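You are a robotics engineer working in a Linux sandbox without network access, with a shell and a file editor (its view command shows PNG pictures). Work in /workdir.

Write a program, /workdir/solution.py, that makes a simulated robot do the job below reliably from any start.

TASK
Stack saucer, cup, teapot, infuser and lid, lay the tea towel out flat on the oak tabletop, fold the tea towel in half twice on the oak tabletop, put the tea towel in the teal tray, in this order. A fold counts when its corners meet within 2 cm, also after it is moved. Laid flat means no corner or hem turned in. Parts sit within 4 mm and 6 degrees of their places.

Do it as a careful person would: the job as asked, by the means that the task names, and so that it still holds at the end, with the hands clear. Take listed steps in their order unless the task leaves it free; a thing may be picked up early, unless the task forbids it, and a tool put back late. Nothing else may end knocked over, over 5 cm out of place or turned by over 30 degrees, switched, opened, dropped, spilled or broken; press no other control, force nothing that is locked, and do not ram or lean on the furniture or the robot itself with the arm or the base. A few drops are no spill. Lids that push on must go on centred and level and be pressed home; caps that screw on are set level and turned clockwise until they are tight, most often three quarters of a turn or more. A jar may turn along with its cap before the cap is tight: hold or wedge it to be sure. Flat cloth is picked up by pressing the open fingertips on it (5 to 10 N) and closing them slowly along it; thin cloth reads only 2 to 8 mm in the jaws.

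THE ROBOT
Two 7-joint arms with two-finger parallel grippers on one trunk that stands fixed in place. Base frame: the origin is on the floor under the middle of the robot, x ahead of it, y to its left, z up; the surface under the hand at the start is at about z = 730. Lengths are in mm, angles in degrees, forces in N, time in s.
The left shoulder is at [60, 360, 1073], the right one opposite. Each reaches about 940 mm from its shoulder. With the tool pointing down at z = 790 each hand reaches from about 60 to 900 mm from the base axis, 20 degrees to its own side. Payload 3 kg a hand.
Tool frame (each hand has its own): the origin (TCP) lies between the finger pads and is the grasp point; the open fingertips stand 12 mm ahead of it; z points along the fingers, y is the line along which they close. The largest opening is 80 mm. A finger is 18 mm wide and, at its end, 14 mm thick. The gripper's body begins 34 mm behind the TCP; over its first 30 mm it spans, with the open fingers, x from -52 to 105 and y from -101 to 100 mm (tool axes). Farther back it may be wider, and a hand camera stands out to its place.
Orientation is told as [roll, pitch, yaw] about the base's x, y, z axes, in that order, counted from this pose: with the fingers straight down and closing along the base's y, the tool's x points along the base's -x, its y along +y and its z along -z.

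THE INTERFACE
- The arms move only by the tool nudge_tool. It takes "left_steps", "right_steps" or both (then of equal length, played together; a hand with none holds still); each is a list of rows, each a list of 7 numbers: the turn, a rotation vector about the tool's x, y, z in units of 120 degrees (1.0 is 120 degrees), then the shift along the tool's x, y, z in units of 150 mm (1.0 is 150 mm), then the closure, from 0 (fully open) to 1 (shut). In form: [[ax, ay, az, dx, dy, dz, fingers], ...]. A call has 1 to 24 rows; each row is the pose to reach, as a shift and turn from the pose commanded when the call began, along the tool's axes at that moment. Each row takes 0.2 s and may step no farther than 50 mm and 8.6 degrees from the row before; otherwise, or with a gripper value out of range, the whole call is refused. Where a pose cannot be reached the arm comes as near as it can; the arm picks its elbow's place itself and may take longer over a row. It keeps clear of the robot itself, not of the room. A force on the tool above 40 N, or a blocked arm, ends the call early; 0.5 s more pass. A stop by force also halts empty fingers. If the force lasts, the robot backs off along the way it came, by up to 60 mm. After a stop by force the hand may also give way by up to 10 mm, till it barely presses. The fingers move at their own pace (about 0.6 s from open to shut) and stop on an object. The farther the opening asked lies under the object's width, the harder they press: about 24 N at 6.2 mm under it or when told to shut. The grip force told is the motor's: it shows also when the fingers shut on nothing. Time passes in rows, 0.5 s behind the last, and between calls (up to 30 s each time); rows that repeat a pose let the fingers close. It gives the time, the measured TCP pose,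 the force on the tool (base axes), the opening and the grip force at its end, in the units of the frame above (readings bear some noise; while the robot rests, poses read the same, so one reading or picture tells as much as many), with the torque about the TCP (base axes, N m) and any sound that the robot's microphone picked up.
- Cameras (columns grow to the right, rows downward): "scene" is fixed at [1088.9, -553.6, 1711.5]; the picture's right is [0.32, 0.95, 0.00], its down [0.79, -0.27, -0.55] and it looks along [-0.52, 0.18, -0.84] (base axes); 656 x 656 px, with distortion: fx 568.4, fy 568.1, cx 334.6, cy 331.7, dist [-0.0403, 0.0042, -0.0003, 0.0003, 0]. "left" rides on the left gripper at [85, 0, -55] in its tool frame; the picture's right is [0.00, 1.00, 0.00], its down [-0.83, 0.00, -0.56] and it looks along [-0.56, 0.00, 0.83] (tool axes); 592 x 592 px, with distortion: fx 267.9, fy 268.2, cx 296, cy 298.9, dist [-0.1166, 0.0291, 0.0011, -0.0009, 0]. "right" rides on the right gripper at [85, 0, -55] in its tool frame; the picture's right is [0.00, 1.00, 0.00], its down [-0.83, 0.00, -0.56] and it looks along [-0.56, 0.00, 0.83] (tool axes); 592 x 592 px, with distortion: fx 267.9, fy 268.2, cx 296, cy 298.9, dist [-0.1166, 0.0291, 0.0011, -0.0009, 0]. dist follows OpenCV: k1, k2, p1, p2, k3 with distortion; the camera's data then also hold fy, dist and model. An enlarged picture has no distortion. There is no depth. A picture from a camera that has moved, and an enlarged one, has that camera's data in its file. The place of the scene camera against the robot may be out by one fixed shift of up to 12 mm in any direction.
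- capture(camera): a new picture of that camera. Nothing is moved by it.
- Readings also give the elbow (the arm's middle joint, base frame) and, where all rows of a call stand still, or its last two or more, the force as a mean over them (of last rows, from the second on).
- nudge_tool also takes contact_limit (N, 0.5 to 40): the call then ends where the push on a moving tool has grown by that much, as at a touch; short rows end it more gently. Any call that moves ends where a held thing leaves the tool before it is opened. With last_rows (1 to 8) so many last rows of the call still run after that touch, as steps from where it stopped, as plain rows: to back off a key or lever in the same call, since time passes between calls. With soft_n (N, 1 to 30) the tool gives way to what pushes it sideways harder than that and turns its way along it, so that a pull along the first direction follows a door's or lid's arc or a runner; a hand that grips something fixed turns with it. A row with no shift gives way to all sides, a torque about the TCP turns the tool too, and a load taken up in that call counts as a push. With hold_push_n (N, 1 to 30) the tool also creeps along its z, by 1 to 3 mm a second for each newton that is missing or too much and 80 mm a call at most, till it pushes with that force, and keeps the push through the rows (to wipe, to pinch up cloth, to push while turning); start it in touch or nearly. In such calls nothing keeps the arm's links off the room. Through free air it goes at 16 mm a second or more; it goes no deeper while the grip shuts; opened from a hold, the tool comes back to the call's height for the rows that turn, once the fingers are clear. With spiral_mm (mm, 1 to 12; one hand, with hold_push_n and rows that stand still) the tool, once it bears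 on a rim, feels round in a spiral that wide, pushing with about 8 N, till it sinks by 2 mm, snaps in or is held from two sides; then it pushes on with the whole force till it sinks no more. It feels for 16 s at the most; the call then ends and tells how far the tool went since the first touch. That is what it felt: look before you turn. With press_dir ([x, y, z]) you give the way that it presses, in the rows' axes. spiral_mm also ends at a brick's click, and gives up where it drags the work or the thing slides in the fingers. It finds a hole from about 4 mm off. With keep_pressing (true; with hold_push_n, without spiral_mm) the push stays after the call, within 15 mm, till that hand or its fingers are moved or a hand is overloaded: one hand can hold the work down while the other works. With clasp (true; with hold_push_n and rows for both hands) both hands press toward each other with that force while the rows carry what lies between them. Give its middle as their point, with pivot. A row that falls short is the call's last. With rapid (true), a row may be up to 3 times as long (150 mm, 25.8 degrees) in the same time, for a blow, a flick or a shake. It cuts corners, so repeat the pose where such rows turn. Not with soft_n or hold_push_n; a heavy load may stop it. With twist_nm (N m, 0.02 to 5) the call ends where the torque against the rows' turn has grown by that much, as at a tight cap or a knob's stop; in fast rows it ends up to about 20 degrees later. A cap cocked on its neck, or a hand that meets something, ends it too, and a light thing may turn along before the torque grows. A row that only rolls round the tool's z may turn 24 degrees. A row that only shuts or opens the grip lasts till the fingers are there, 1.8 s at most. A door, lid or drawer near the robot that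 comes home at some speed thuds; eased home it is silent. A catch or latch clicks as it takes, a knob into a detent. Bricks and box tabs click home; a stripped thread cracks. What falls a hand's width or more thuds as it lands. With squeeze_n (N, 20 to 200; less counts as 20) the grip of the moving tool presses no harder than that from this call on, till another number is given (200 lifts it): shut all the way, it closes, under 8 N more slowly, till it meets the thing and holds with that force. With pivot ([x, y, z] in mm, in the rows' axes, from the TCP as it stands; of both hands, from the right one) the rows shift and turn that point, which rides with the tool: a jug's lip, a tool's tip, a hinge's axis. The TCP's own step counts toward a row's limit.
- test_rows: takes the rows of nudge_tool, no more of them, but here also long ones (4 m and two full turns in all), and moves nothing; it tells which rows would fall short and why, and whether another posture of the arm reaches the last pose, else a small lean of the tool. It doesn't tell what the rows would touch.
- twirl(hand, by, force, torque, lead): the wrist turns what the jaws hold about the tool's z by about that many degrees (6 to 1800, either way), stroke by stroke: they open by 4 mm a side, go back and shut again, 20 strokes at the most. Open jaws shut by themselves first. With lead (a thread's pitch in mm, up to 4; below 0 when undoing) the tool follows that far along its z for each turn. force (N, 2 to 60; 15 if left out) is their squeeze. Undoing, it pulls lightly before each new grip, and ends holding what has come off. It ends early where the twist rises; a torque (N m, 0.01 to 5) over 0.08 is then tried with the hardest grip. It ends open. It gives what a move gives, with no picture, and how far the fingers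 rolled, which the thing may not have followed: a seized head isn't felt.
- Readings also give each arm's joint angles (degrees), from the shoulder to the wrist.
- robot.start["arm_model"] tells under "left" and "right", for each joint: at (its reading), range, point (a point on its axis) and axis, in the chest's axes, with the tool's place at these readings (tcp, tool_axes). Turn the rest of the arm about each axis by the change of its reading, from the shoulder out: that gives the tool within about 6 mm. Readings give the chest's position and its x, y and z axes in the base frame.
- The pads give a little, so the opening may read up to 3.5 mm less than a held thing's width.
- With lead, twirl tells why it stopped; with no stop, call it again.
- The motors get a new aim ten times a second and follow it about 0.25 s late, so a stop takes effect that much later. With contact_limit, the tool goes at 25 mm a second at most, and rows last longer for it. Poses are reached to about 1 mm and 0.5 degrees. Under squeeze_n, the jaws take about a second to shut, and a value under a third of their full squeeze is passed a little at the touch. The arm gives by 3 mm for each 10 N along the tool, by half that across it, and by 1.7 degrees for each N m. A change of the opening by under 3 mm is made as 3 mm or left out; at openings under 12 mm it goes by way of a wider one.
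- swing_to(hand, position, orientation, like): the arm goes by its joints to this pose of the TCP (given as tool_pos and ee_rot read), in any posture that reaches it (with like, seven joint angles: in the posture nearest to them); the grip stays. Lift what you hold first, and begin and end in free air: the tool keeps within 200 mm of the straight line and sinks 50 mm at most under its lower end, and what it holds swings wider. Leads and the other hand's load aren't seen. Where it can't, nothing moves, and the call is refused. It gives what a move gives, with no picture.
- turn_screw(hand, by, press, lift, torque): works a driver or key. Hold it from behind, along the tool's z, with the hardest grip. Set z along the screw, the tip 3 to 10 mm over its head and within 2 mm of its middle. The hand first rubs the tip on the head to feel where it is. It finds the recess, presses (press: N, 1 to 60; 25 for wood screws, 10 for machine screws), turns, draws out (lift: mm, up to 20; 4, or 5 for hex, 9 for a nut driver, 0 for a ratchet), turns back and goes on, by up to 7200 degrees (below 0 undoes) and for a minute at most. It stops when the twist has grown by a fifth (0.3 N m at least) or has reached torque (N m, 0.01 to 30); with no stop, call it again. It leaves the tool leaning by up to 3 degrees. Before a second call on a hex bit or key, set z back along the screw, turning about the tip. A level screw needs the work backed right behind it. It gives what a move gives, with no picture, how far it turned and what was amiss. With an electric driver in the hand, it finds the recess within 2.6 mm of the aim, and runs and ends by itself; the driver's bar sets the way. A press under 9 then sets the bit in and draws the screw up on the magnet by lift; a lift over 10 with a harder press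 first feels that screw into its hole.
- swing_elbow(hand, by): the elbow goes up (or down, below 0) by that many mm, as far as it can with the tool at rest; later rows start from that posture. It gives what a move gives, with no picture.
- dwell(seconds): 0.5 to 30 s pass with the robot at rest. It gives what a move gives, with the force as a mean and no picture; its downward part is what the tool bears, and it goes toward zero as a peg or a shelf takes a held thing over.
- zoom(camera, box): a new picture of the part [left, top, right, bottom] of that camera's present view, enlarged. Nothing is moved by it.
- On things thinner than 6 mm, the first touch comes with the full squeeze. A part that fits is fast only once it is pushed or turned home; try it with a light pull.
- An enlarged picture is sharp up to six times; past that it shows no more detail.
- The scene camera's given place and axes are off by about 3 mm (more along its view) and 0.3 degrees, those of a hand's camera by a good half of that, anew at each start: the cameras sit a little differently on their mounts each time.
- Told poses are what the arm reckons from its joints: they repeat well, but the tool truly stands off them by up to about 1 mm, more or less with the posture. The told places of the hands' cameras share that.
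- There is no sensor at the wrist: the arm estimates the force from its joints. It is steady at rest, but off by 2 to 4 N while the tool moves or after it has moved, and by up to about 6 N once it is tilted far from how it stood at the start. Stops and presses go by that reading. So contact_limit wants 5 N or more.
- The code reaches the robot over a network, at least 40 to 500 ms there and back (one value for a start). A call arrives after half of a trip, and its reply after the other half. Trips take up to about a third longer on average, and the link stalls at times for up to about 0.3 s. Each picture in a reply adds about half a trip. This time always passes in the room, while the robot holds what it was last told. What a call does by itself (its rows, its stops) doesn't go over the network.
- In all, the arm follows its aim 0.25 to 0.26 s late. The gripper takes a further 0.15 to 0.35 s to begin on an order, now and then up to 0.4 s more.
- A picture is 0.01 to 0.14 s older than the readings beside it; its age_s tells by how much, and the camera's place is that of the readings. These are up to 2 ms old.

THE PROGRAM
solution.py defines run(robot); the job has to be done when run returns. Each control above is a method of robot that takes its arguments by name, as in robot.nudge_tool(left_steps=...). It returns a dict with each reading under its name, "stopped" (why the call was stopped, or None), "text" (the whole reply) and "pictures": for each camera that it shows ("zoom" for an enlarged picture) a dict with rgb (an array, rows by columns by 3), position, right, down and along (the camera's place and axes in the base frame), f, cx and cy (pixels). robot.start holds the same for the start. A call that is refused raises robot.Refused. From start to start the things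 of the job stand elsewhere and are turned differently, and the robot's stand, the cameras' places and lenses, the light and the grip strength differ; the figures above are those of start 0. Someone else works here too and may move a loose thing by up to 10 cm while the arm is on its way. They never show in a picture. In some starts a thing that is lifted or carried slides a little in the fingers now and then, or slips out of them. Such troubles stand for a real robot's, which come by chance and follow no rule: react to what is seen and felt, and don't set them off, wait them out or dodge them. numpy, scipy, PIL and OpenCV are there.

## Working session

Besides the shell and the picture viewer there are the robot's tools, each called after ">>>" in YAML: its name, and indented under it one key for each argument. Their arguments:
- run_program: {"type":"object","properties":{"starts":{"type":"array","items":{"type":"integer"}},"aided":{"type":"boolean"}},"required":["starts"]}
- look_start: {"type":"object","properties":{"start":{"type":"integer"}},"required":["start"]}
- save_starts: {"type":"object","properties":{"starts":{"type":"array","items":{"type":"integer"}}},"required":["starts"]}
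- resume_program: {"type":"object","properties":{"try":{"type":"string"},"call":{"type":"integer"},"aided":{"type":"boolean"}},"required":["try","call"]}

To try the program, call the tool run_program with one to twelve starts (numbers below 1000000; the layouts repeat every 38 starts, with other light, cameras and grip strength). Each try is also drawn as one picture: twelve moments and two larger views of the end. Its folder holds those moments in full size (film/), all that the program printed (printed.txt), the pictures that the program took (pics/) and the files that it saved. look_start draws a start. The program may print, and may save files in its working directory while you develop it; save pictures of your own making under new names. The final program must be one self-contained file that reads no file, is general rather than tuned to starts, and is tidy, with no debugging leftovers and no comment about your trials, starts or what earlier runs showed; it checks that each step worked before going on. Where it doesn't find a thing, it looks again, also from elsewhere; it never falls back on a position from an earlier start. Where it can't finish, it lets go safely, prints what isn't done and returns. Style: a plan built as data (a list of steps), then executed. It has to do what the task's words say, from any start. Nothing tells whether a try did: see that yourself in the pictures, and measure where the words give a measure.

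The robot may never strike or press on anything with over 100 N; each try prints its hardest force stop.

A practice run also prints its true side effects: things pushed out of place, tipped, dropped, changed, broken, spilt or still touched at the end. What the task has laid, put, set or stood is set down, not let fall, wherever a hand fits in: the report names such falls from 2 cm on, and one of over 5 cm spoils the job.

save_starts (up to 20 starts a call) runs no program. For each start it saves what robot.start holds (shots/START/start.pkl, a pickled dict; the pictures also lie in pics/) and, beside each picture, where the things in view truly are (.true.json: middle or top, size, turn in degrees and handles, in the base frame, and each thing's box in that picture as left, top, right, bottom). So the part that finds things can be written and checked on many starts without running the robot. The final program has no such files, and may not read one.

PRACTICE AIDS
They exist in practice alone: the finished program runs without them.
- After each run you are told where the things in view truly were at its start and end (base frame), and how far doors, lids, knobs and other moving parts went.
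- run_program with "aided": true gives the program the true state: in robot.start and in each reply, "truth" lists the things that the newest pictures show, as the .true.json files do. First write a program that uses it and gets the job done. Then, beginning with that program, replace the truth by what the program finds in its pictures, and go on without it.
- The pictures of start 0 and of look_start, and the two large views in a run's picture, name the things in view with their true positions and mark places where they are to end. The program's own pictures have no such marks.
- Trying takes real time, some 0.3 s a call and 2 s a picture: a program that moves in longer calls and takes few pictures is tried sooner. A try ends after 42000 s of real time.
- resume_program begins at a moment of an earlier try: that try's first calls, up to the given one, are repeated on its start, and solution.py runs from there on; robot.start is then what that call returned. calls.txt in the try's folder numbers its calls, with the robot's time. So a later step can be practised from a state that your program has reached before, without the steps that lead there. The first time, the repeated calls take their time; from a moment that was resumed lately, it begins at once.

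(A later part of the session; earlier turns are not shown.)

```bash
cd /workdir; for s in 608 609 612 640; do echo == $s; grep -E "blocked|leant" runs/072_start$s/log.txt | sed -E 's/ nudge_tool//; s/, /,/g; s/F\[[^]]*\] w[0-9./]+//g; s/ t=[0-9.]+ real=[0-9]+//; s/hardest press.*//; s/stops so far.*//; s/leant on something,up to//; s/the commanded pose is now the measured one//; s/\.[0-9]//g; s/ +/ /g' | cut -c1-250 | awk '{n=substr($1,2)+0; if(n>last+2) print; last=n}'; done; sed -n '/^SHOULDER/,/^class Rig/p' dev/core.py | grep -v '^$' | head -215
```

```text
== 608
#219 L[4] [596,-309,784] [0,31,134] R[4] [594,-530,757] [-0,0,-86] STOP stopped in row 4 (left hand): the arm was blocked (forearm on something outside); the left forearm 43 N 
#351 L[6] [280,-347,788] [0,-0,-90] R[6] [282,-577,787] [-0,0,89] STOP stopped in row 6 (left hand): the arm was blocked (arm near the other arm); left hand out of reach,approached as far as the arm can: row 5 (row 5: the arm would meet the other arm
#584 L[6] [281,-348,779] [-0,-0,-90] R[6] [283,-577,779] [-0,0,90] STOP stopped in row 5 (left hand): the arm was blocked (arm near the other arm); left hand out of reach,approached as far as the arm can: row 5 (row 5: the arm would meet the other ar
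== 609
#564 L[14] [705,-52,744] [0,0,-164] q[9,76,43,58,-49,61,-114] R[14] [555,-91,746] [0,-10,15] q[42,37,-10,127,21,8,-1] STOP stopped in row 14 (left hand): the held thing left the tool; the left forearm 8 N
#567 L[2] [703,-48,744] [0,0,-164] R[2] [555,-90,746] [0,-10,15] STOP stopped in row 2 (left hand): the arm was blocked (arm near the other arm); 
#858 L[16] [702,-56,744] [0,0,-167] q[4,83,56,57,-65,66,-113] R[16] [549,-86,746] [0,-10,12] q[41,37,-9,127,13,7,9] the right wrist 13 N 
== 612
#329 L[4] [536,-306,767] [-0,21,107] R[4] [531,-529,750] [0,10,89] STOP stopped in row 4 (left hand): the arm was blocked (forearm on something outside); the left forearm 46 N 
#572 L[4] [629,-289,789] [1,30,133] R[4] [637,-519,769] [-0,0,-87] STOP stopped in row 3 (left hand): the arm was blocked (forearm on something outside); the left forearm 37 N 
#590 L[4] [630,-298,780] [0,31,132] R[4] [643,-521,755] [-0,0,-88] STOP stopped in row 4 (left hand): the arm was blocked (forearm on something outside); the left forearm 45 N 
#818 L[4] [628,-298,767] [0,31,132] R[4] [639,-520,749] [-0,-0,-88] STOP stopped in row 4 (left hand): the arm was blocked (forearm on something outside); the left forearm 44 N 
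== 640
#480 L[4] [227,-252,834] [-4,4,49] R[4] [226,-477,833] [23,-20,83] STOP stopped in row 4 (left hand): the arm was blocked (arm near the other arm); 
#589 L[4] [502,-386,757] [0,40,140] the left forearm 8 N 
SHOULDER = {"left": np.array([60.0, 360.0, 1073.0]), "right": np.array([60.0, -360.0, 1073.0])}
CAMERA_AT = np.array([85.0, 0.0, -55.0])
CAMERA_AXES = np.array([[0.0, 1.0, 0.0], [-0.8281, 0.0, -0.5606], [-0.5606, 0.0, 0.8281]])
TIP = 12.0
OPEN = 80.0
HAND_BODY = np.array([(x, y, z) for x in (-35, 35) for y in (-101, -50, 0, 50, 101) for z in (-34, -100)]
                     + [(x, y, z) for x in (-52, 70, 105) for y in (-22, 22) for z in (-34, -85)]
                     + [(55 * np.cos(a), 55 * np.sin(a), z) for a in np.arange(8) * np.pi / 4 for z in (-140, -210)])
BALLS = np.array([50.0, 50.0, 42.0, 55.0, 62.0, 65.0, 60.0, 60.0, 65.0, 70.0, 105.0])
WRIST, ELBOW = 5, 8
LEANS = np.array(sorted(np.arange(-36.0, 66.0, 4.0), key=abs))
EASY_POSTURE = [-30.0, -42.0, -20.0, 148.0, -14.0, 70.0, 12.0]
IMPOSSIBLE = 1e4
# ---------------------------------------------------------------- geometry
def norm(v):
    return np.linalg.norm(v, axis=-1)
def unit(v):
    v = np.asarray(v, float)
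    return v / np.maximum(norm(v), 1e-9)[..., None]
def wrap(angle, period=360.0):
    return (angle + period / 2) % period - period / 2
def heading(v):
    return np.degrees(np.arctan2(v[..., 1], v[..., 0]))
def bearing(angle):
    angle = np.radians(angle)
    return np.stack([np.cos(angle), np.sin(angle), 0.0 * angle], -1)
def lacking(value, wanted, scale=10.0):
    """A cost that grows as a value falls short of what is wanted."""
    return (np.maximum(wanted - value, 0.0) / scale) ** 2
def ramp(x, low, high):
    return np.clip((x - low) / (high - low), 0.0, 1.0)
def at_height(p, z):
    return np.asarray(p, float) * [1.0, 1.0, 0.0] + UP * z
def turn(axis, angle):
    x, y, z = unit(axis)
    cross = np.array([[0.0, -z, y], [z, 0.0, -x], [-y, x, 0.0]])
    return np.eye(3) + np.sin(np.radians(angle)) * cross + (1 - np.cos(np.radians(angle))) * cross @ cross
def tipped(axis):
    """The shortest turn that takes the vertical to this axis."""
    return turn((-axis[1], axis[0], 0.0), np.degrees(np.arccos(np.clip(axis[2], -1, 1))))
def angle_between(a, b):
    return float(np.degrees(Rotation.from_matrix(a.T @ b).magnitude()))
def tool_axes(yaw, lean=0.0, toward=None):
    """Fingers down at this yaw, then leant so that they point toward the given heading."""
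    toward = yaw if toward is None else toward
    return turn(bearing(toward - 90), lean) @ turn(UP, yaw) @ TOOL_DOWN
def yaw_of(axes):
    """The yaw that tool_axes was given for these axes."""
    return heading(tipped(-axes[:, 2]).T @ axes[:, 1]) - 90.0
def other(hand):
    return "left" if hand == "right" else "right"
def azimuth(hand, p):
    return heading(p - SHOULDER[hand])
def wrist_roll(hand, p, yaw):
    """How far the last joint stands from the middle of its range at this yaw (it ends at 164)."""
    return wrap(yaw - azimuth(hand, p) - (45.0 if hand == "right" else -45.0))
def wrist_centre(hand, p, pointing):
    """Where the arm's wrist is when the fingers point this way at p."""
    forearm = unit(bearing(azimuth(hand, p - 207.0 * pointing)) - 0.3 * UP)
    return p - 207.0 * pointing - 88.0 * unit(forearm - pointing * np.sum(forearm * pointing, -1, keepdims=True))
def spare_reach(hand, p, pointing=-UP):
    """How far the arm is from being fully stretched or fully bent."""
    distance = norm(wrist_centre(hand, p, pointing) - SHOULDER[hand])
    return np.minimum(distance - 228.0, 712.0 - distance)
def strain(hand, p, axes):
    """A cost that grows as a pose nears the limits of the arm and is huge beyond them."""
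    spare = (spare_reach(hand, p, axes[:, 2]) / 40.0, (160.0 - abs(wrist_roll(hand, p, yaw_of(axes)))) / 30.0)
    return sum(30.0 * lacking(x, 1.0, 1.0) + (x < 0) * IMPOSSIBLE for x in spare)
def pointing_for_reach(hand, p, aside=0.0):
    """The way the tool points at p with the least lean along the arm, and whether it reaches at all."""
    p, leans = p[..., None, :], np.radians(LEANS)[:, None]
    pointings = unit(bearing(azimuth(hand, p)) * np.sin(leans) - UP * np.cos(leans) + (aside * np.ones(3))[..., None, :])
    spare = np.minimum(spare_reach(hand, p, pointings), 10.0)
    return np.take_along_axis(pointings, np.argmax(spare, -1)[..., None, None], -2)[..., 0, :], spare.max(-1) > 5.0
def leant_for_reach(hand, p, yaw, aside=0.0):
    return tipped(-pointing_for_reach(hand, p, aside)[0]) @ tool_axes(yaw)
def tool_sides(pointing, yaw):
    """The ways from a tool's axis to its camera and along which it closes."""
    across = unit(np.cross(bearing(yaw), pointing))
    return np.cross(across, pointing), across
def arm_balls(hand, p, pointing, yaw):
    """The middles of balls, with the radii BALLS, that cover the arm from the gripper to the shoulder.
    The wrist's housing stands out to the arm's left.
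    """
    shoulder, wrist = SHOULDER[hand], wrist_centre(hand, p, pointing)
    outward, distance = unit(wrist - shoulder), np.clip(norm(wrist - shoulder), 100.0, 718.0)[..., None]
    along = (326.0 ** 2 - 393.0 ** 2 + distance ** 2) / (2 * distance)
    elbow = shoulder + outward * along + unit(UP - outward * outward[..., 2:]) * np.sqrt(326.0 ** 2 - along ** 2)
    body, (camera, across) = p - 66.0 * pointing, tool_sides(pointing, yaw)
    forearm = np.linspace(wrist + 25.0 * unit(np.cross(UP, outward)), elbow, 4)
    return np.stack(np.broadcast_arrays(body - 62.0 * across, body + 62.0 * across, body + 70.0 * camera, p - 130.0 * pointing,
                                        p - 207.0 * pointing, *forearm, (elbow + shoulder) / 2, shoulder), -2)
def wrist_bend(hand, balls):
    """How far the tool is bent down from the forearm's axis. Bent up, the wrist may flip over on its way back."""
    outward = bearing(azimuth(hand, balls[..., 3, :]))
    forearm, tool = (np.degrees(np.arctan2(np.sum(v * outward, -1), -v[..., 2]))
                     for v in (balls[..., WRIST, :] - balls[..., ELBOW, :], balls[..., 3, :] - balls[..., 4, :]))
    return forearm - tool - 12.0
def chatter_cost(hand, p, pointing=-UP):
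    """With its wrist close to the shoulder, an arm is folded up and chatters as it presses."""
    distance = norm((p - 207.0 * pointing - SHOULDER[hand])[..., :2])
    return 60.0 * ramp(485.0 - distance, 0.0, 40.0) + lacking(distance, 450.0, 6.0) + (distance < 375.0) * IMPOSSIBLE
def posed_balls(hand, p, axes):
    return arm_balls(hand, p, axes[:, 2], yaw_of(axes))
def arm_gap(first, second):
    """How far the balls of two arms stay apart; a single point stands for a shoulder."""
    radii = BALLS[:, None] + BALLS[-second.shape[-2]:]
    return (norm(first[..., :, None, :] - second[..., None, :, :]) - radii).min((-1, -2))
def crowding(first, second):
    """A cost that grows as the two arms near each other."""
    gap = arm_gap(first, second)
    return lacking(gap, 100.0, 12.0) + lacking(gap, 40.0, 3.0) + (gap < 5.0) * IMPOSSIBLE
def column_cost(balls):
    """A cost that grows as a hand nears the columns that the arms stand on."""
    hand = balls[..., :5, :]
    room = np.min([norm((hand - top)[..., :2]) - BALLS[:5] for top in SHOULDER.values()], 0)
    return lacking(np.maximum(room, hand[..., 2] - 1050.0).min(-1), 125.0, 3.0)
def hand_points(p, axes, gap):
    """Points on the outside of the fingers, the gripper, its camera and the wrist."""
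    fingers = [(x, side * (gap / 2 + y), z) for x in (-9, 9) for side in (-1, 1)
               for y, z in ((0, TIP), (14, TIP), (22, -15))]
    return p + np.vstack([fingers, HAND_BODY]) @ axes.T
# ---------------------------------------------------------------- cameras
class View:
    """A picture with its camera model. A hand's camera is given the opening of its fingers.
    tones holds redness, yellowness and brightness, all logarithmic so that shade changes only the last.
    """
    def __init__(self, picture, gap=None):
        self.rgb = np.asarray(picture["rgb"])
        self.origin = np.asarray(picture["position"], float)
        self.axes = np.array([picture["right"], picture["down"], picture["along"]], float)
        self.focal = np.array([picture["f"], picture.get("fy") or picture["f"]], float)
        self.centre = np.array([picture["cx"], picture["cy"]], float)
        dist = picture.get("dist")
        self.dist = np.zeros(5) if dist is None else np.asarray(dist, float)
        self.gap = gap
        r, g, b = np.moveaxis(np.log(cv2.GaussianBlur(self.rgb.astype(np.float32), (0, 0), 0.7) + 4.0), -1, 0)
        self.tones = np.stack([r - g, g - b, (r + g + b) / 3], -1)
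    def distort(self, xy):
        k1, k2, p1, p2, k3 = self.dist
        x, y = xy[..., 0], xy[..., 1]
        r2 = np.minimum(x * x + y * y, 6.0)
        k = 1 + r2 * (k1 + r2 * (k2 + r2 * k3))
        return np.stack([x * k + 2 * p1 * x * y + p2 * (r2 + 2 * x * x),
                         y * k + p1 * (r2 + 2 * y * y) + 2 * p2 * x * y], -1)
    def slopes(self, points):
        local = (np.asarray(points, float) - self.origin) @ self.axes.T
        return local[..., :2] / np.maximum(local[..., 2:], 1e-3)
    def project(self, points):
        return self.distort(self.slopes(points)) * self.focal + self.centre
    def sample(self, image, points):
        """The image's values at these points, and which of them lie in the picture clear of the hand."""
        xy = self.slopes(points)
        pixels = self.distort(xy) * self.focal + self.centre
        seen = np.all((pixels >= 1) & (pixels <= np.array(self.rgb.shape[1::-1]) - 2), -1)
        if self.gap is not None:
            across, down = np.abs(xy[..., 0]), xy[..., 1]
            beside = across * (100.0 - 45.0 * np.clip(down - 0.3, 0, 1)) - self.gap / 2
            seen &= (down < 0.2) | ((down < 0.72) & ((beside < -3.0) | (beside > 22.0 + 45.0 * (down - 0.2))))
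        flat = np.clip(pixels, -9, 9999).reshape(-1, 2).astype(np.float32)
        padded = np.resize(flat, (len(flat) // 1024 + 1, 1024, 2))
        values = cv2.remap(image, padded, None, cv2.INTER_LINEAR, borderMode=cv2.BORDER_REPLICATE)
        return values.reshape(-1, *image.shape[2:])[:len(flat)].reshape(seen.shape + image.shape[2:]), seen
# ---------------------------------------------------------------- motion
class Rig:
```

```bash
cd /workdir; wc dev/*.py | tail -40; cat dev/b.sh; cat dev/cloth.py
```

```text
    60    450   3733 dev/lib0.py
    11     50    444 dev/m1.py
    21     92   1002 dev/m2.py
    54    238   2015 dev/main.py
    95    440   7540 dev/mock.py
    10     51    487 dev/mont.py
    30    166   1563 dev/p1.py
     9     24    610 dev/p10.py
    10     58    935 dev/p11.py
    14     68    827 dev/p12.py
    16     54    937 dev/p13.py
     8     16    523 dev/p14.py
     9     39    682 dev/p15.py
    23    118   1027 dev/p2.py
    25    170   1315 dev/p3.py
    10     34    701 dev/p4.py
     9     34    649 dev/p5.py
    18     75   1322 dev/p6.py
    18     56    981 dev/p7.py
     9     47    544 dev/p8.py
    16     65   1288 dev/p9.py
    25    114   1849 dev/plan1.py
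    11     36    732 dev/plan2.py
     9     43    506 dev/plan3.py
    22    495   3604 dev/poses.py
    11     33    565 dev/show.py
   128    777   6159 dev/sight.py
   261   1592  12415 dev/stack.py
    22     77   1191 dev/summ.py
    17     52    660 dev/summ2.py
   192   1330   9946 dev/tea.py
    25    102   1650 dev/top.py
   598   3940  30999 dev/towel.py
   410   2660  21175 dev/towel_061.py
    82    506   4224 dev/towel_oldfold.py
    18     49    967 dev/tv.py
    49    354   2887 dev/x27.py
    60    410   3448 dev/x28.py
    58    346   3082 dev/x29.py
  5875  38248 323706 total
#!/bin/bash
cd /workdir/dev; cat core.py sight.py tea.py job.py stack.py cloth.py towel.py fold.py main.py dbg.py poses.py hooks.py ${1:-dev_main}.py > ../solution.py; python -c "import ast;ast.parse(open('../solution.py').read())"


# ---------------------------------------------------------------- seeing the towel

TOWEL = np.array([392.0, 270.0])


def yellowness(view):
    red, yellow, _ = np.moveaxis(view.tones, -1, 0)
    return (ramp(yellow - red, 0.28, 0.62) * ramp(red, -0.2, -0.05)).astype(np.float32)


def outer_contour(mask):
    """The columns and rows round a mask's largest patch."""
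    return max(cv2.findContours(mask.astype(np.uint8), cv2.RETR_EXTERNAL, cv2.CHAIN_APPROX_NONE)[0], key=len)[:, 0]


@dataclass
class Tip:
    """A pointed place of the outline, with ways to pinch it (a cost, the middle and the tool's yaw).

    free is its distance from the nearest notch, where another flap may begin to cover it.
    """
    point: np.ndarray
    angle: float
    pinches: list
    free: float = np.inf


class Outline:
    """The towel as it shows from above: its area, its middle, and points 2 mm apart round its rim."""
    CELL = 1.5

    def __init__(self, views, table):
        points = table.grid(TABLE_HALF[0] + 45.0, TABLE_HALF[1], self.CELL, 2.0)[:-int(45.0 / self.CELL)]
        cover, count = pooled(views, [yellowness(view) for view in views], points)
        labels, number = ndimage.label(ndimage.binary_opening(ndimage.gaussian_filter(cover, 0.7) > 0.5))
        sizes = np.bincount(labels.ravel(), minlength=2)[1:] * self.CELL ** 2
        if sizes.max() < 1500.0:
            raise Failed("the towel was not seen")
        mask = ndimage.binary_fill_holes(labels == np.argmax(sizes) + 1)
        self.area, self.middle = mask.sum() * self.CELL ** 2, points[mask].mean(0)
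        columns, rows = outer_contour(mask).T
        rim = ndimage.gaussian_filter1d(points[rows, columns], 1.0, axis=0, mode="wrap")
        length = np.cumsum(norm(rim - np.roll(rim, 1, 0)))
        chosen = np.searchsorted(length, np.arange(0.0, length[-1], 2.0))
        self.rim, self.sure = rim[chosen], ndimage.binary_erosion(count > 0, iterations=3, border_value=1)[rows, columns][chosen]
        if np.cross(self.rim, np.roll(self.rim, -1, 0))[:, 2].sum() < 0:
            self.rim, self.sure = self.rim[::-1], self.sure[::-1]
        self.rim += np.cross(unit(np.roll(self.rim, -2, 0) - np.roll(self.rim, 2, 0)), UP) * self.CELL / 2

    def angles(self, reach):
        """The inner angle at each point of the rim, between chords over so many points, and the way that halves it."""
        ahead, behind = (unit(np.roll(self.rim, way * reach, 0) - self.rim) for way in (-1, 1))
        return (heading(behind) - heading(ahead)) % 360.0, unit(ahead + behind)

    def tips(self):
        rim, count, (angle, halving), (bend, _) = self.rim, len(self.rim), self.angles(18), self.angles(9)
        sharpest = (angle == ndimage.minimum_filter1d(angle, 31, mode="wrap")) & (angle < 140.0)
        notches = rim[(bend == ndimage.maximum_filter1d(bend, 21, mode="wrap")) & (bend > 205.0)]
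        tips = []
        for i in np.flatnonzero(sharpest & ndimage.minimum_filter1d(self.sure, 31, mode="wrap")):
            pinches = []
            for way in (1, -1):
                near, middle, far, across = (rim[(i + way * k) % count] for k in (4, 15, 27, -15))
                inward = np.cross(UP, unit(far - near)) * way
                point = middle + inward * min(12.0, norm(across - middle) / 2)
                pinches += [(abs(skew) / 4.0, point, heading(inward) + skew) for skew in (0.0, -20.0, 20.0)]
            pinches += [(cost, rim[i] + halving[i] * 34.0, heading(halving[i]) + skew) for cost, skew in ((12.0, 90.0), (18.0, 0.0))]
            tips.append(Tip(rim[i], angle[i], pinches, norm(notches - rim[i]).min(initial=np.inf)))
        return tips

    def box(self, angle):
        """The frame and the size of the rectangle that the rim follows, with u nearest to this heading."""
        centre, _, turned = cv2.minAreaRect(self.rim[:, :2].astype(np.float32))
        frame = Frame((*centre, 0.0), angle + wrap(turned - angle, 90.0))
        for _ in range(3):
            local = frame.local(self.rim)[:, :2]
            half, sides, slopes = np.abs(local).max(0), np.zeros((2, 2)), []
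            for axis, sign in product((0, 1), (-1, 1)):
                on = (local[:, axis] * sign > half[axis] / 2) & (np.abs(local[:, 1 - axis]) < 0.7 * half[1 - axis])
                along, out = local[on, 1 - axis], local[on, axis]
                if on.sum() < 10:
                    return frame, 2 * half
                sides[axis, (sign + 1) // 2] = np.median(out)
                slopes.append((np.polyfit(along, out, 1)[0] * (1 if axis else -1), half[1 - axis] ** 2))
            slope = np.average(np.array(slopes)[:, 0], weights=np.array(slopes)[:, 1])
            frame = Frame(frame.at(*sides.mean(1)), frame.angle + np.degrees(np.arctan(slope)))
        return frame, sides[:, 1] - sides[:, 0]

    def edges_across(self, frame, u, band=25.0):
        """Where the rim lies on both sides of a frame's u axis, near this place along it."""
        local = frame.local(self.rim)
        near = local[np.abs(local[:, 0] - u) < band, 1]
        if not (np.any(near < 0) and np.any(near > 0)):
            raise Failed("the towel has lost its shape")
        return np.array([np.median(near[near < 0]), np.median(near[near > 0])])

    def dents(self, frame, size):
        """How far the rim stays from each corner of a rectangle, and its deepest dent anywhere."""
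        corners = frame.at(size[0] / 2 * np.array([-1, -1, 1, 1]), size[1] / 2 * np.array([-1, 1, -1, 1]), 2.0)
        return norm(self.rim - corners[:, None]).min(1), -frame.outside(size / 2, self.rim).min()

    def bluntness(self, frame, size):
        """How far the rim stays from the point where its two straight runs would meet, at each corner."""
        local, gaps = frame.local(self.rim)[:, :2], []
        for signs in product((-1, 1), repeat=2):
            inside = size / 2 - local * signs
            runs = [inside[(inside[:, axis] < 25.0) & (np.abs(inside[:, 1 - axis] - 42.0) < 17.0), axis] for axis in (0, 1)]
            gaps.append(norm(inside - [np.median(run) for run in runs]).min() if all(map(len, runs)) else np.inf)
        return np.array(gaps)


def see_towel(job, closely=False):
    """The outline of the towel on the table. Closely takes two looks from right above it."""
    views = []
    for place in (job.towel, job.table.at(-120.0, -150.0), job.table.at(-120.0, 120.0), job.table.at(100.0, 0.0)):
        if closely and not views:
            hand = job.hover(place, 360.0)
            views.append(job.capture(hand))
            job.turn_half_round(hand)
            views.append(job.capture(hand))
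        else:
            views.append(job.look(place, 430.0))
        try:
            outline = Outline(views, job.table)
        except Failed:
            continue
        job.towel = outline.middle
        note('towel', outline)
        if outline.sure.mean() > 0.97 or len(views) > 3:
            return outline
    raise Lost("the towel was not found")


def scene_width(job, frame):
    """How wide the scene camera shows the towel across a frame's u axis, near its centre, where no arm hides it."""
    view, points = job.capture("scene"), frame.grid(30.0, 220.0, 5.0, 2.0)
    cover, seen = view.sample(yellowness(view), points)
    for hand in HANDS:
        offsets = posed_balls(hand, *job.rig.aim[hand]) - points[..., None, :]
        seen &= np.all(norm(np.cross(offsets, unit(view.origin - points)[..., None, :])) > BALLS + 15.0, -1)
    hidden = ~seen & (np.abs(frame.local(points)[..., 1]) < TOWEL[1] / 2)
    note('hidden', hidden.mean())
    return 5.0 * np.median(np.sum((cover > 0.5) & seen | hidden, 1))


def lower_tips(view, guess):
    """Rays to the lowest places of the hanging towel's outline in a picture, with the outline's angle at each.

    Cloth seen edge-on is pale, so the outline takes in whatever is faintly yellow and joins the plainly yellow part.
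    """
    across = np.cross(unit(at_height(guess - view.origin, 0.0)), UP)
    points = guess + np.arange(-200.0, 200.0)[:, None] * across + np.arange(-150.0, 310.0)[:, None, None] * UP
    tones, seen = view.sample(view.tones, points)
    red, yellow, _ = np.moveaxis(tones, -1, 0)
    labels = ndimage.label(seen & (yellow - red > 0.45) & (red > -0.1))[0]
    plain = np.isin(labels, np.flatnonzero(np.bincount(labels.ravel())[1:] > 300) + 1)
    if not plain.any():
        raise Failed("the hanging towel was not seen")
    tint, away = yellow - 0.7 * np.abs(red), ndimage.distance_transform_edt(~plain)
    faint = seen & (away < 55.0) & (tint > np.median(tint[(away > 25.0) & (away < 90.0)]) + 0.1)
    tips = []
    for mask in (plain, faint | plain):
        labels = ndimage.label(mask, np.ones((3, 3)))[0]
        rim = outer_contour(labels == np.argmax(np.bincount(labels[plain])))
        before, after = (unit(np.roll(rim, way * 14, 0) - rim) for way in (1, -1))
        angle = np.degrees(np.arccos(np.clip(np.sum(before * after, -1), -1.0, 1.0)))
        height = rim[:, 1] + angle / 8.0
        lowest = (height == ndimage.minimum_filter1d(height, 41, mode="wrap")) & (height < height.min() + 70.0)
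        tips += [(unit(points[rim[i, 1], rim[i, 0]] - view.origin), angle[i])
                 for i in sorted(np.flatnonzero(lowest), key=height.take)[:3]]
    return tips


def lowest_point(views, guess):
    """The lowest place of the hanging towel on which the views agree, and whether it is plainly a corner."""
    sightings, options = [[(view.origin, *tip) for tip in lower_tips(view, guess)] for view in views], []
    for some in [sightings, *combinations(sightings, 2)]:
        for origins, rays, angles in (zip(*tips) for tips in product(*some)):
            off_ray = [np.eye(3) - np.outer(ray, ray) for ray in rays]
            point = np.linalg.solve(sum(off_ray), sum(x @ origin for x, origin in zip(off_ray, origins)))
            apart = max(norm(x @ (point - origin)) for x, origin in zip(off_ray, origins))
            doubt = 8.0 * apart if some is sightings else 24.0 * apart + 60.0
            cost = point[2] + doubt + max(angles) / 4.0 + IMPOSSIBLE * (norm(point - guess) > 330.0)
            options.append((cost, point, doubt < 100.0 and max(angles) < 130.0))
    return min(options, key=lambda option: option[0])[1:]


# ---------------------------------------------------------------- handling cloth

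@dataclass
class Grip:
    """How to pinch: the push, the fingers' gap when set down and when the pleat stands, and their rise then.

    They close through the gaps in shut only till they bear on the pleat, since a hard squeeze makes layers slide on
    each other. A pleat that reads thinner than least has not taken every layer; one thicker than most has doubled.
    """
    push: float
    gap: float
    narrow: float
    rise: float
    shut: tuple
    least: float = 0.6
    most: float = np.inf


NIP = Grip(9.0, 42.0, 14.0, 3.0, (0.0,))
WIDE_NIP = Grip(9.0, 56.0, 16.0, 3.0, (0.0,))
ONE_LAYER = Grip(9.0, 50.0, 18.0, 3.5, (3.3,))
TWO_LAYERS = Grip(16.0, 54.0, 20.0, 2.0, (1.5,), 2.9)
SCOOP = Grip(9.0, 40.0, 16.0, 3.0, (5.3, 2.0), 3.4, 7.5)


def clear_of_trays(job, points):
    return np.minimum(job.tray.outside(TRAY_HALF, points), job.tea_tray.outside(TEA_TRAY_HALF, points))


def clear_of_china(job, points, radius=0.0):
    """How far points, or level discs round them, are from the tea things with their handles."""
    room = np.inf
    for part, placing in job.placings.items():
        reach = max([part.radius] + [r for r, _ in part.limbs]) / 2 + part.radius / 2
        beside = norm((points - placing.foot)[..., :2]) - reach - radius
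        room = np.minimum(room, np.maximum(beside, points[..., 2] - placing.foot[2] - part.height))
    return room


def arm_room(job, hand, p, axes):
    """How far a whole arm stays above the trays and off the tea things."""
    undersides = posed_balls(hand, p, axes) - UP * BALLS[:, None]
    return min(clear_of_china(job, undersides, BALLS).min(), undersides[:, 2].min() - TABLE_Z - TRAY_RIM)


def asides(stage, tilt):
    """How two hands that are close lean their tools toward each other, which keeps the arms apart.

    Hands that stand back to back, with their cameras outward, need little of that. A tilt turns both tools about the
    line from the left hand to the right one, as far as the table leaves room.
    """
    if len(stage) == 1:
        return dict.fromkeys(stage, 0.0)
    line = at_height(stage["right"][0] - stage["left"][0], 0.0)
    inward = {"left": unit(line), "right": -unit(line)}
    backs = sum(ramp(np.sum(bearing(stage[hand][1]) * inward[hand], -1), 0.8, 0.95) for hand in HANDS)
    lean = 0.36 * ramp(304.0 - 62.0 * backs - norm(line), 0.0, 55.0)
    slope = np.tan(np.radians(tilt * ramp(stage["left"][0][..., 2] - TABLE_Z, -5.0, 60.0)))
    return {hand: inward[hand] * lean[..., None] + np.cross(UP, unit(line)) * slope[..., None] for hand in HANDS}


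def poses_of(stage, tilt=0.0):
    return {hand: (stage[hand][0], leant_for_reach(hand, *stage[hand], aside)) for hand, aside in asides(stage, tilt).items()}


def stage_of(poses):
    return {hand: (p, yaw_of(axes)) for hand, (p, axes) in poses.items()}


def headroom(job, p, pointing, yaw):
    """How far the lower corners of the gripper's body stay above the table and off the trays."""
    camera, across = tool_sides(pointing, yaw)
    corners = np.array([p - 34.0 * pointing + x * camera + y * across for x, y, z in HAND_BODY if z == -34.0])
    heights = corners[..., 2] - TABLE_Z
    return np.min([np.maximum(frame.outside(half, corners), heights - top) for frame, half, top in (
        (job.table, TABLE_HALF, 0.0), (job.tray, TRAY_HALF, TRAY_RIM + 6.0), (job.tea_tray, TEA_TRAY_HALF, TEA_TRAY_RIM + 6.0))], (0, 1))


def stage_cost(job, stage, upright=30.0, tilt=0.0):
    """The cost of hands at places, given as {hand: (positions, yaws)} for any number of candidates at once."""
    cost, arms = 0.0, []
    for hand, aside in asides(stage, tilt).items():
        p, yaw = stage[hand]
        pointing, reached = pointing_for_reach(hand, p, aside)
        arms.append(arm_balls(hand, p, pointing, yaw))
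        cost = cost + upright * (1.0 - np.sum(pointing * unit(aside - UP), -1)) + ~reached * IMPOSSIBLE
        cost = cost + lacking(160.0 - np.abs(wrist_roll(hand, p, yaw)), 25.0, 4.0) + column_cost(arms[-1])
        room = clear_of_china(job, arms[-1][..., :6, :] - UP * 35.0, 45.0).min(-1)
        cost = cost + lacking(room, 35.0, 4.0) + lacking(room, 20.0, 1.0)
        cost = cost + lacking(headroom(job, p, pointing, yaw), 11.0, 0.3) + lacking(wrist_bend(hand, arms[-1]), -4.0, 2.5)
        for frame, half, rim in ((job.tray, TRAY_HALF, TRAY_RIM), (job.tea_tray, TEA_TRAY_HALF, TEA_TRAY_RIM)):
            cost = cost + lacking(np.maximum(frame.outside(half, p), p[..., 2] - TABLE_Z - rim + 28.0), 55.0, 1.5)
        cost = cost + lacking(p[..., 0], 230.0) + lacking(-job.table.local(p)[..., 0], 125.0 - TABLE_HALF[0], 2.0)
    return cost + crowding(*arms, *(SHOULDER[other(hand)][None] for hand in stage if len(stage) == 1))


def candidate(index, shape, stage):
    """One candidate's stage out of a stage of many."""
    return {hand: (np.broadcast_to(p, (*shape, 3))[index], np.broadcast_to(yaw, shape)[index])
            for hand, (p, yaw) in stage.items()}


def legs_through(job, stages, tilt=0.0):
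    """Legs through stages, with the tools leant for reach. Two hands turn round each other without parting.

    A tilt sets in on the way from the first stage to the second.
    """
    now, legs = stage_of(job.rig.aim), []
    for count, stage in enumerate(stages):
        rolls = {hand: [wrist_roll(hand, *now[hand]), wrist_roll(hand, *stage[hand])] for hand in stage}
        parts = max(max(abs(rolls[hand][1] - rolls[hand][0]) / 60.0, norm(p - now[hand][0]) / 170.0)
                    for hand, (p, _) in stage.items())
        for share in np.linspace(0.0, 1.0, int(parts) + 2)[1:]:
            places = {hand: now[hand][0] + (p - now[hand][0]) * share for hand, (p, _) in stage.items()}
            if len(stage) == 2:
                spans = [at_height(x["left"][0] - x["right"][0], 0.0) for x in (now, stage)]
                angle = heading(spans[0]) + wrap(heading(spans[1]) - heading(spans[0])) * share
                half = bearing(angle) * np.interp(share, (0, 1), norm(spans)) / 2
                middle = (places["left"] + places["right"]) / 2
                places = {hand: at_height(middle + half * side, places[hand][2]) for hand, side in zip(HANDS, (1, -1))}
            legs.append(poses_of({hand: (p, np.interp(share, (0, 1), rolls[hand]) - wrist_roll(hand, p, 0.0))
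                                  for hand, p in places.items()}, tilt * ramp(count + share, 1.0, 2.0)))
        now.update(stage)
    return legs


def choose(job, what, costs, legs_of):
    """The index of the cheapest candidate whose legs clear everything and pass a dry run, or nearly do."""
    order, posts, best = np.argsort(costs, axis=None), job.posts(), (IMPOSSIBLE, None)
    job.rig.raise_elbows(*HANDS)
    for flat in order[RANKS[RANKS < len(order)]]:
        index = np.unravel_index(flat, costs.shape)
        if costs[index] < best[0]:
            legs = legs_of(index)
            rows = job.rig.samples(legs, 60.0, 30.0)[1:]
            room = min((job.clearance(p, axes, 20.0, posts) for row in rows for p, axes, _ in row.values()), default=np.inf)
            short = job.rig.shortfall(legs) if room > 8.0 else np.inf
            note('choose', what[:22], costs[index], room, short, [(hand[0], job.table.local(p).astype(int), int(wrap(yaw_of(y) - job.table.angle))) for hand, (p, y) in legs[-1].items()] if short < 45 else '')
            if short < 45.0 and costs[index] + 2.0 * short < best[0]:
                best = (costs[index] + 2.0 * short, index)
    if best[1] is None:
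        raise Stuck("no way was found to " + what)
    return best[1]


def convey(job, stages, step=40.0, tilt=0.0):
    """Takes the cloth through stages and checks that the hands still have it."""
    arrived = job.rig.play(legs_through(job, stages, tilt), step=step, persist=4, slack=28.0)
    note('convey', 'towel')
    if not all(job.holds(hand) for stage in stages for hand in stage):
        raise Failed("the towel slipped out of the fingers")
    if not arrived:
        raise Stuck("the hands did not get through with the towel")


def raised(job, hands, h):
    """The stage in which the hands have risen, if need be, to a height above the table."""
    return {hand: (at_height(p, max(p[2], TABLE_Z + h)), yaw) for hand, (p, yaw) in stage_of(job.rig.aim).items() if hand in hands}


def pressing_cost(job, hand, p, axes, gap, posts):
    """A cost for how badly a hand could press on the table in a pose."""
    cost = job.pose_cost(hand, p, axes, gap, posts) + chatter_cost(hand, p, axes[:, 2])
    return cost + lacking(wrist_bend(hand, posed_balls(hand, p, axes)), 3.0, 2.5) if cost < IMPOSSIBLE else cost


def press_poses(job, hand, ways, gap):
    """Costs and poses for setting both fingertips on the cloth, from ways to do so: a cost, the middle and the yaw."""
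    posts, options = job.posts(), []
    for (extra, point, yaw), half_turn, lean in product(ways, (0.0, 180.0), np.arange(-40.0, 41.0, 10.0)):
        axes = tool_axes(yaw + half_turn, lean)
        p = at_height(point, TABLE_Z + 2.0 - TIP * axes[2, 2] + 9.0 * abs(axes[2, 0]))
        cost = extra + pressing_cost(job, hand, p, axes, gap, posts) + abs(lean) + lacking(30.0, abs(lean), 2.0)
        if cost < IMPOSSIBLE:
            options.append((cost + job.turn_cost(hand, p, axes) / 4, {hand: (p, axes)}))
    return options


def press_pairs(job, ways, gap):
    """The same for both hands at once, from each hand's ways."""
    options = [press_poses(job, hand, ways[hand], gap) for hand in HANDS]
    if not all(options):
        return []
    left, right = (np.array([posed_balls(hand, *poses[hand]) for _, poses in some]) for hand, some in zip(HANDS, options))
    crowds = crowding(left[:, None], right) / 2
    return [(a[0] + b[0] + crowd, {**a[1], **b[1]})
            for (a, b), crowd in zip(product(*options), crowds.ravel()) if crowd < IMPOSSIBLE / 2]


def reachable(job, options, gap):
    """The poses of the cheapest option (cost, {hand: pose}) that a dry run finds a way to, and up from."""
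    options = sorted((option for option in options if option[0] < IMPOSSIBLE), key=lambda option: option[0])
    for rank in RANKS[RANKS < len(options)]:
        poses = options[rank][1]
        job.park(*(hand for hand in HANDS if hand not in poses or rank > 2 or job.rig.twisted(hand)))
        lifted = poses_of({hand: (p + UP * 140.0, yaw_of(axes)) for hand, (p, axes) in poses.items()})
        if job.rig.can(job.legs_to(above(poses, gap)) + [poses, lifted]):
            note('reach', rank, options[rank][0], [(hand[0], job.table.local(p)[:2], yaw_of(axes) - job.table.angle, np.degrees(np.arccos(-axes[2, 2] * 0.999999))) for hand, (p, axes) in poses.items()])
            return poses
    raise Stuck("the hands do not get to the towel")


def above(poses, gap):
    return {hand: (p + UP * 60.0, axes, gap) for hand, (p, axes) in poses.items()}


def touch_down(job, poses, gap):
    """Brings the open fingertips to just above the cloth at poses ({hand: (position, axes)})."""
    job.outline = None
    job.go(above(poses, gap))
    job.rig.play([{hand: (p + UP * h,) for hand, (p, _) in poses.items()} for h in (16.0, 9.0, 5.0)], step=24.0)


def bear(job, hands, force, narrow=None):
    """Presses the fingertips on the cloth under them and may slowly change their gap."""
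    rig = job.rig
    downs, gap = {hand: -rig.aim[hand][1][2] for hand in hands}, max(rig.gap[hand] for hand in hands)
    alike = np.ptp(list(downs.values()), axis=0).max() < 0.2
    for some in [list(hands)] if alike else [[hand] for hand in hands]:
        down = [float(x) for x in unit(sum(downs[hand] for hand in some))]
        for rest in (6, 2, 2):
            legs = [dict(dict.fromkeys(some, ()), rows=rest)]
            if narrow:
                legs.append(dict(dict.fromkeys(some, (None, None, narrow)), rows=int(abs(gap - narrow) / 4.0)))
            rig.play(legs, persist=2, hold_push_n=force, press_dir=down)
            if "passed its limit" not in (rig.reading["stopped"] or ""):
                break
            rig.gap.update({hand: rig.width(hand) for hand in some})


def press(job, poses, gap, force, narrow=None):
    touch_down(job, poses, gap)
    bear(job, poses, force, narrow)


def gather(job, hands, grip):
    """Gathers pleats under the fingertips, takes the pressure off and closes on them. Tells whether every hand has one."""
    rig = job.rig
    job.cornered -= set(hands)
    bear(job, hands, grip.push, grip.narrow)
    note('gathered', 'towel')
    rig.settle(*hands)
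    rises = {hand: grip.rise + 0.4 * np.clip(rig.force(hand)[2], 0.0, grip.push) for hand in hands}
    rig.play([dict({hand: (rig.aim[hand][0] + UP * rise,) for hand, rise in rises.items()}, rows=2)], persist=1)
    rig.settle(*hands)
    for gap in grip.shut:
        rig.play([dict(dict.fromkeys(hands, (None, None, gap)), rows=3 if gap == grip.shut[0] else 1), dict.fromkeys(hands, ())], persist=2)
        note('pinch', gap, [(rig.width(hand), rig.reading[hand + '_finger_force']) for hand in hands], 'towel')
        if all(rig.reading[hand + "_finger_force"] > 3.0 for hand in hands):
            break
    return all(grip.least < rig.width(hand) < grip.most for hand in hands)


def pinch(job, poses, grip):
    touch_down(job, poses, grip.gap)
    return gather(job, poses, grip)


def release(job, hands, gap=50.0, onward=()):
    """Opens the hands and lifts them away, after going onward through any stages, which tips the pleat over."""
    rig = job.rig
    if not hands:
        return
    job.cornered -= set(hands)
    rig.play([dict.fromkeys(hands, (None, None, gap))])
    legs = legs_through(job, onward) or [{hand: (rig.aim[hand][0] + UP * 8.0,) for hand in hands}]
    rig.play(legs + [{hand: (pose[0] + UP * 80.0,) for hand, pose in legs[-1].items()}], step=30.0, persist=2)


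def stretch(job, longest):
    """Parts the hands slowly until the cloth between them is taut. Gives how far apart they then are."""
    rig = job.rig
    span = rig.aim["left"][0] - rig.aim["right"][0]
    outward = unit(span) * max(longest - norm(span), 6.0) / 2
    stage = {hand: (rig.aim[hand][0] + outward * side, yaw_of(rig.aim[hand][1])) for hand, side in zip(HANDS, (1, -1))}
    rig.play([poses_of(stage)], step=10.0, contact_limit=6.0)
    note('stretch', norm(rig.pose("left")[0] - rig.pose("right")[0]), 'towel')
    return norm(rig.pose("left")[0] - rig.pose("right")[0])
```

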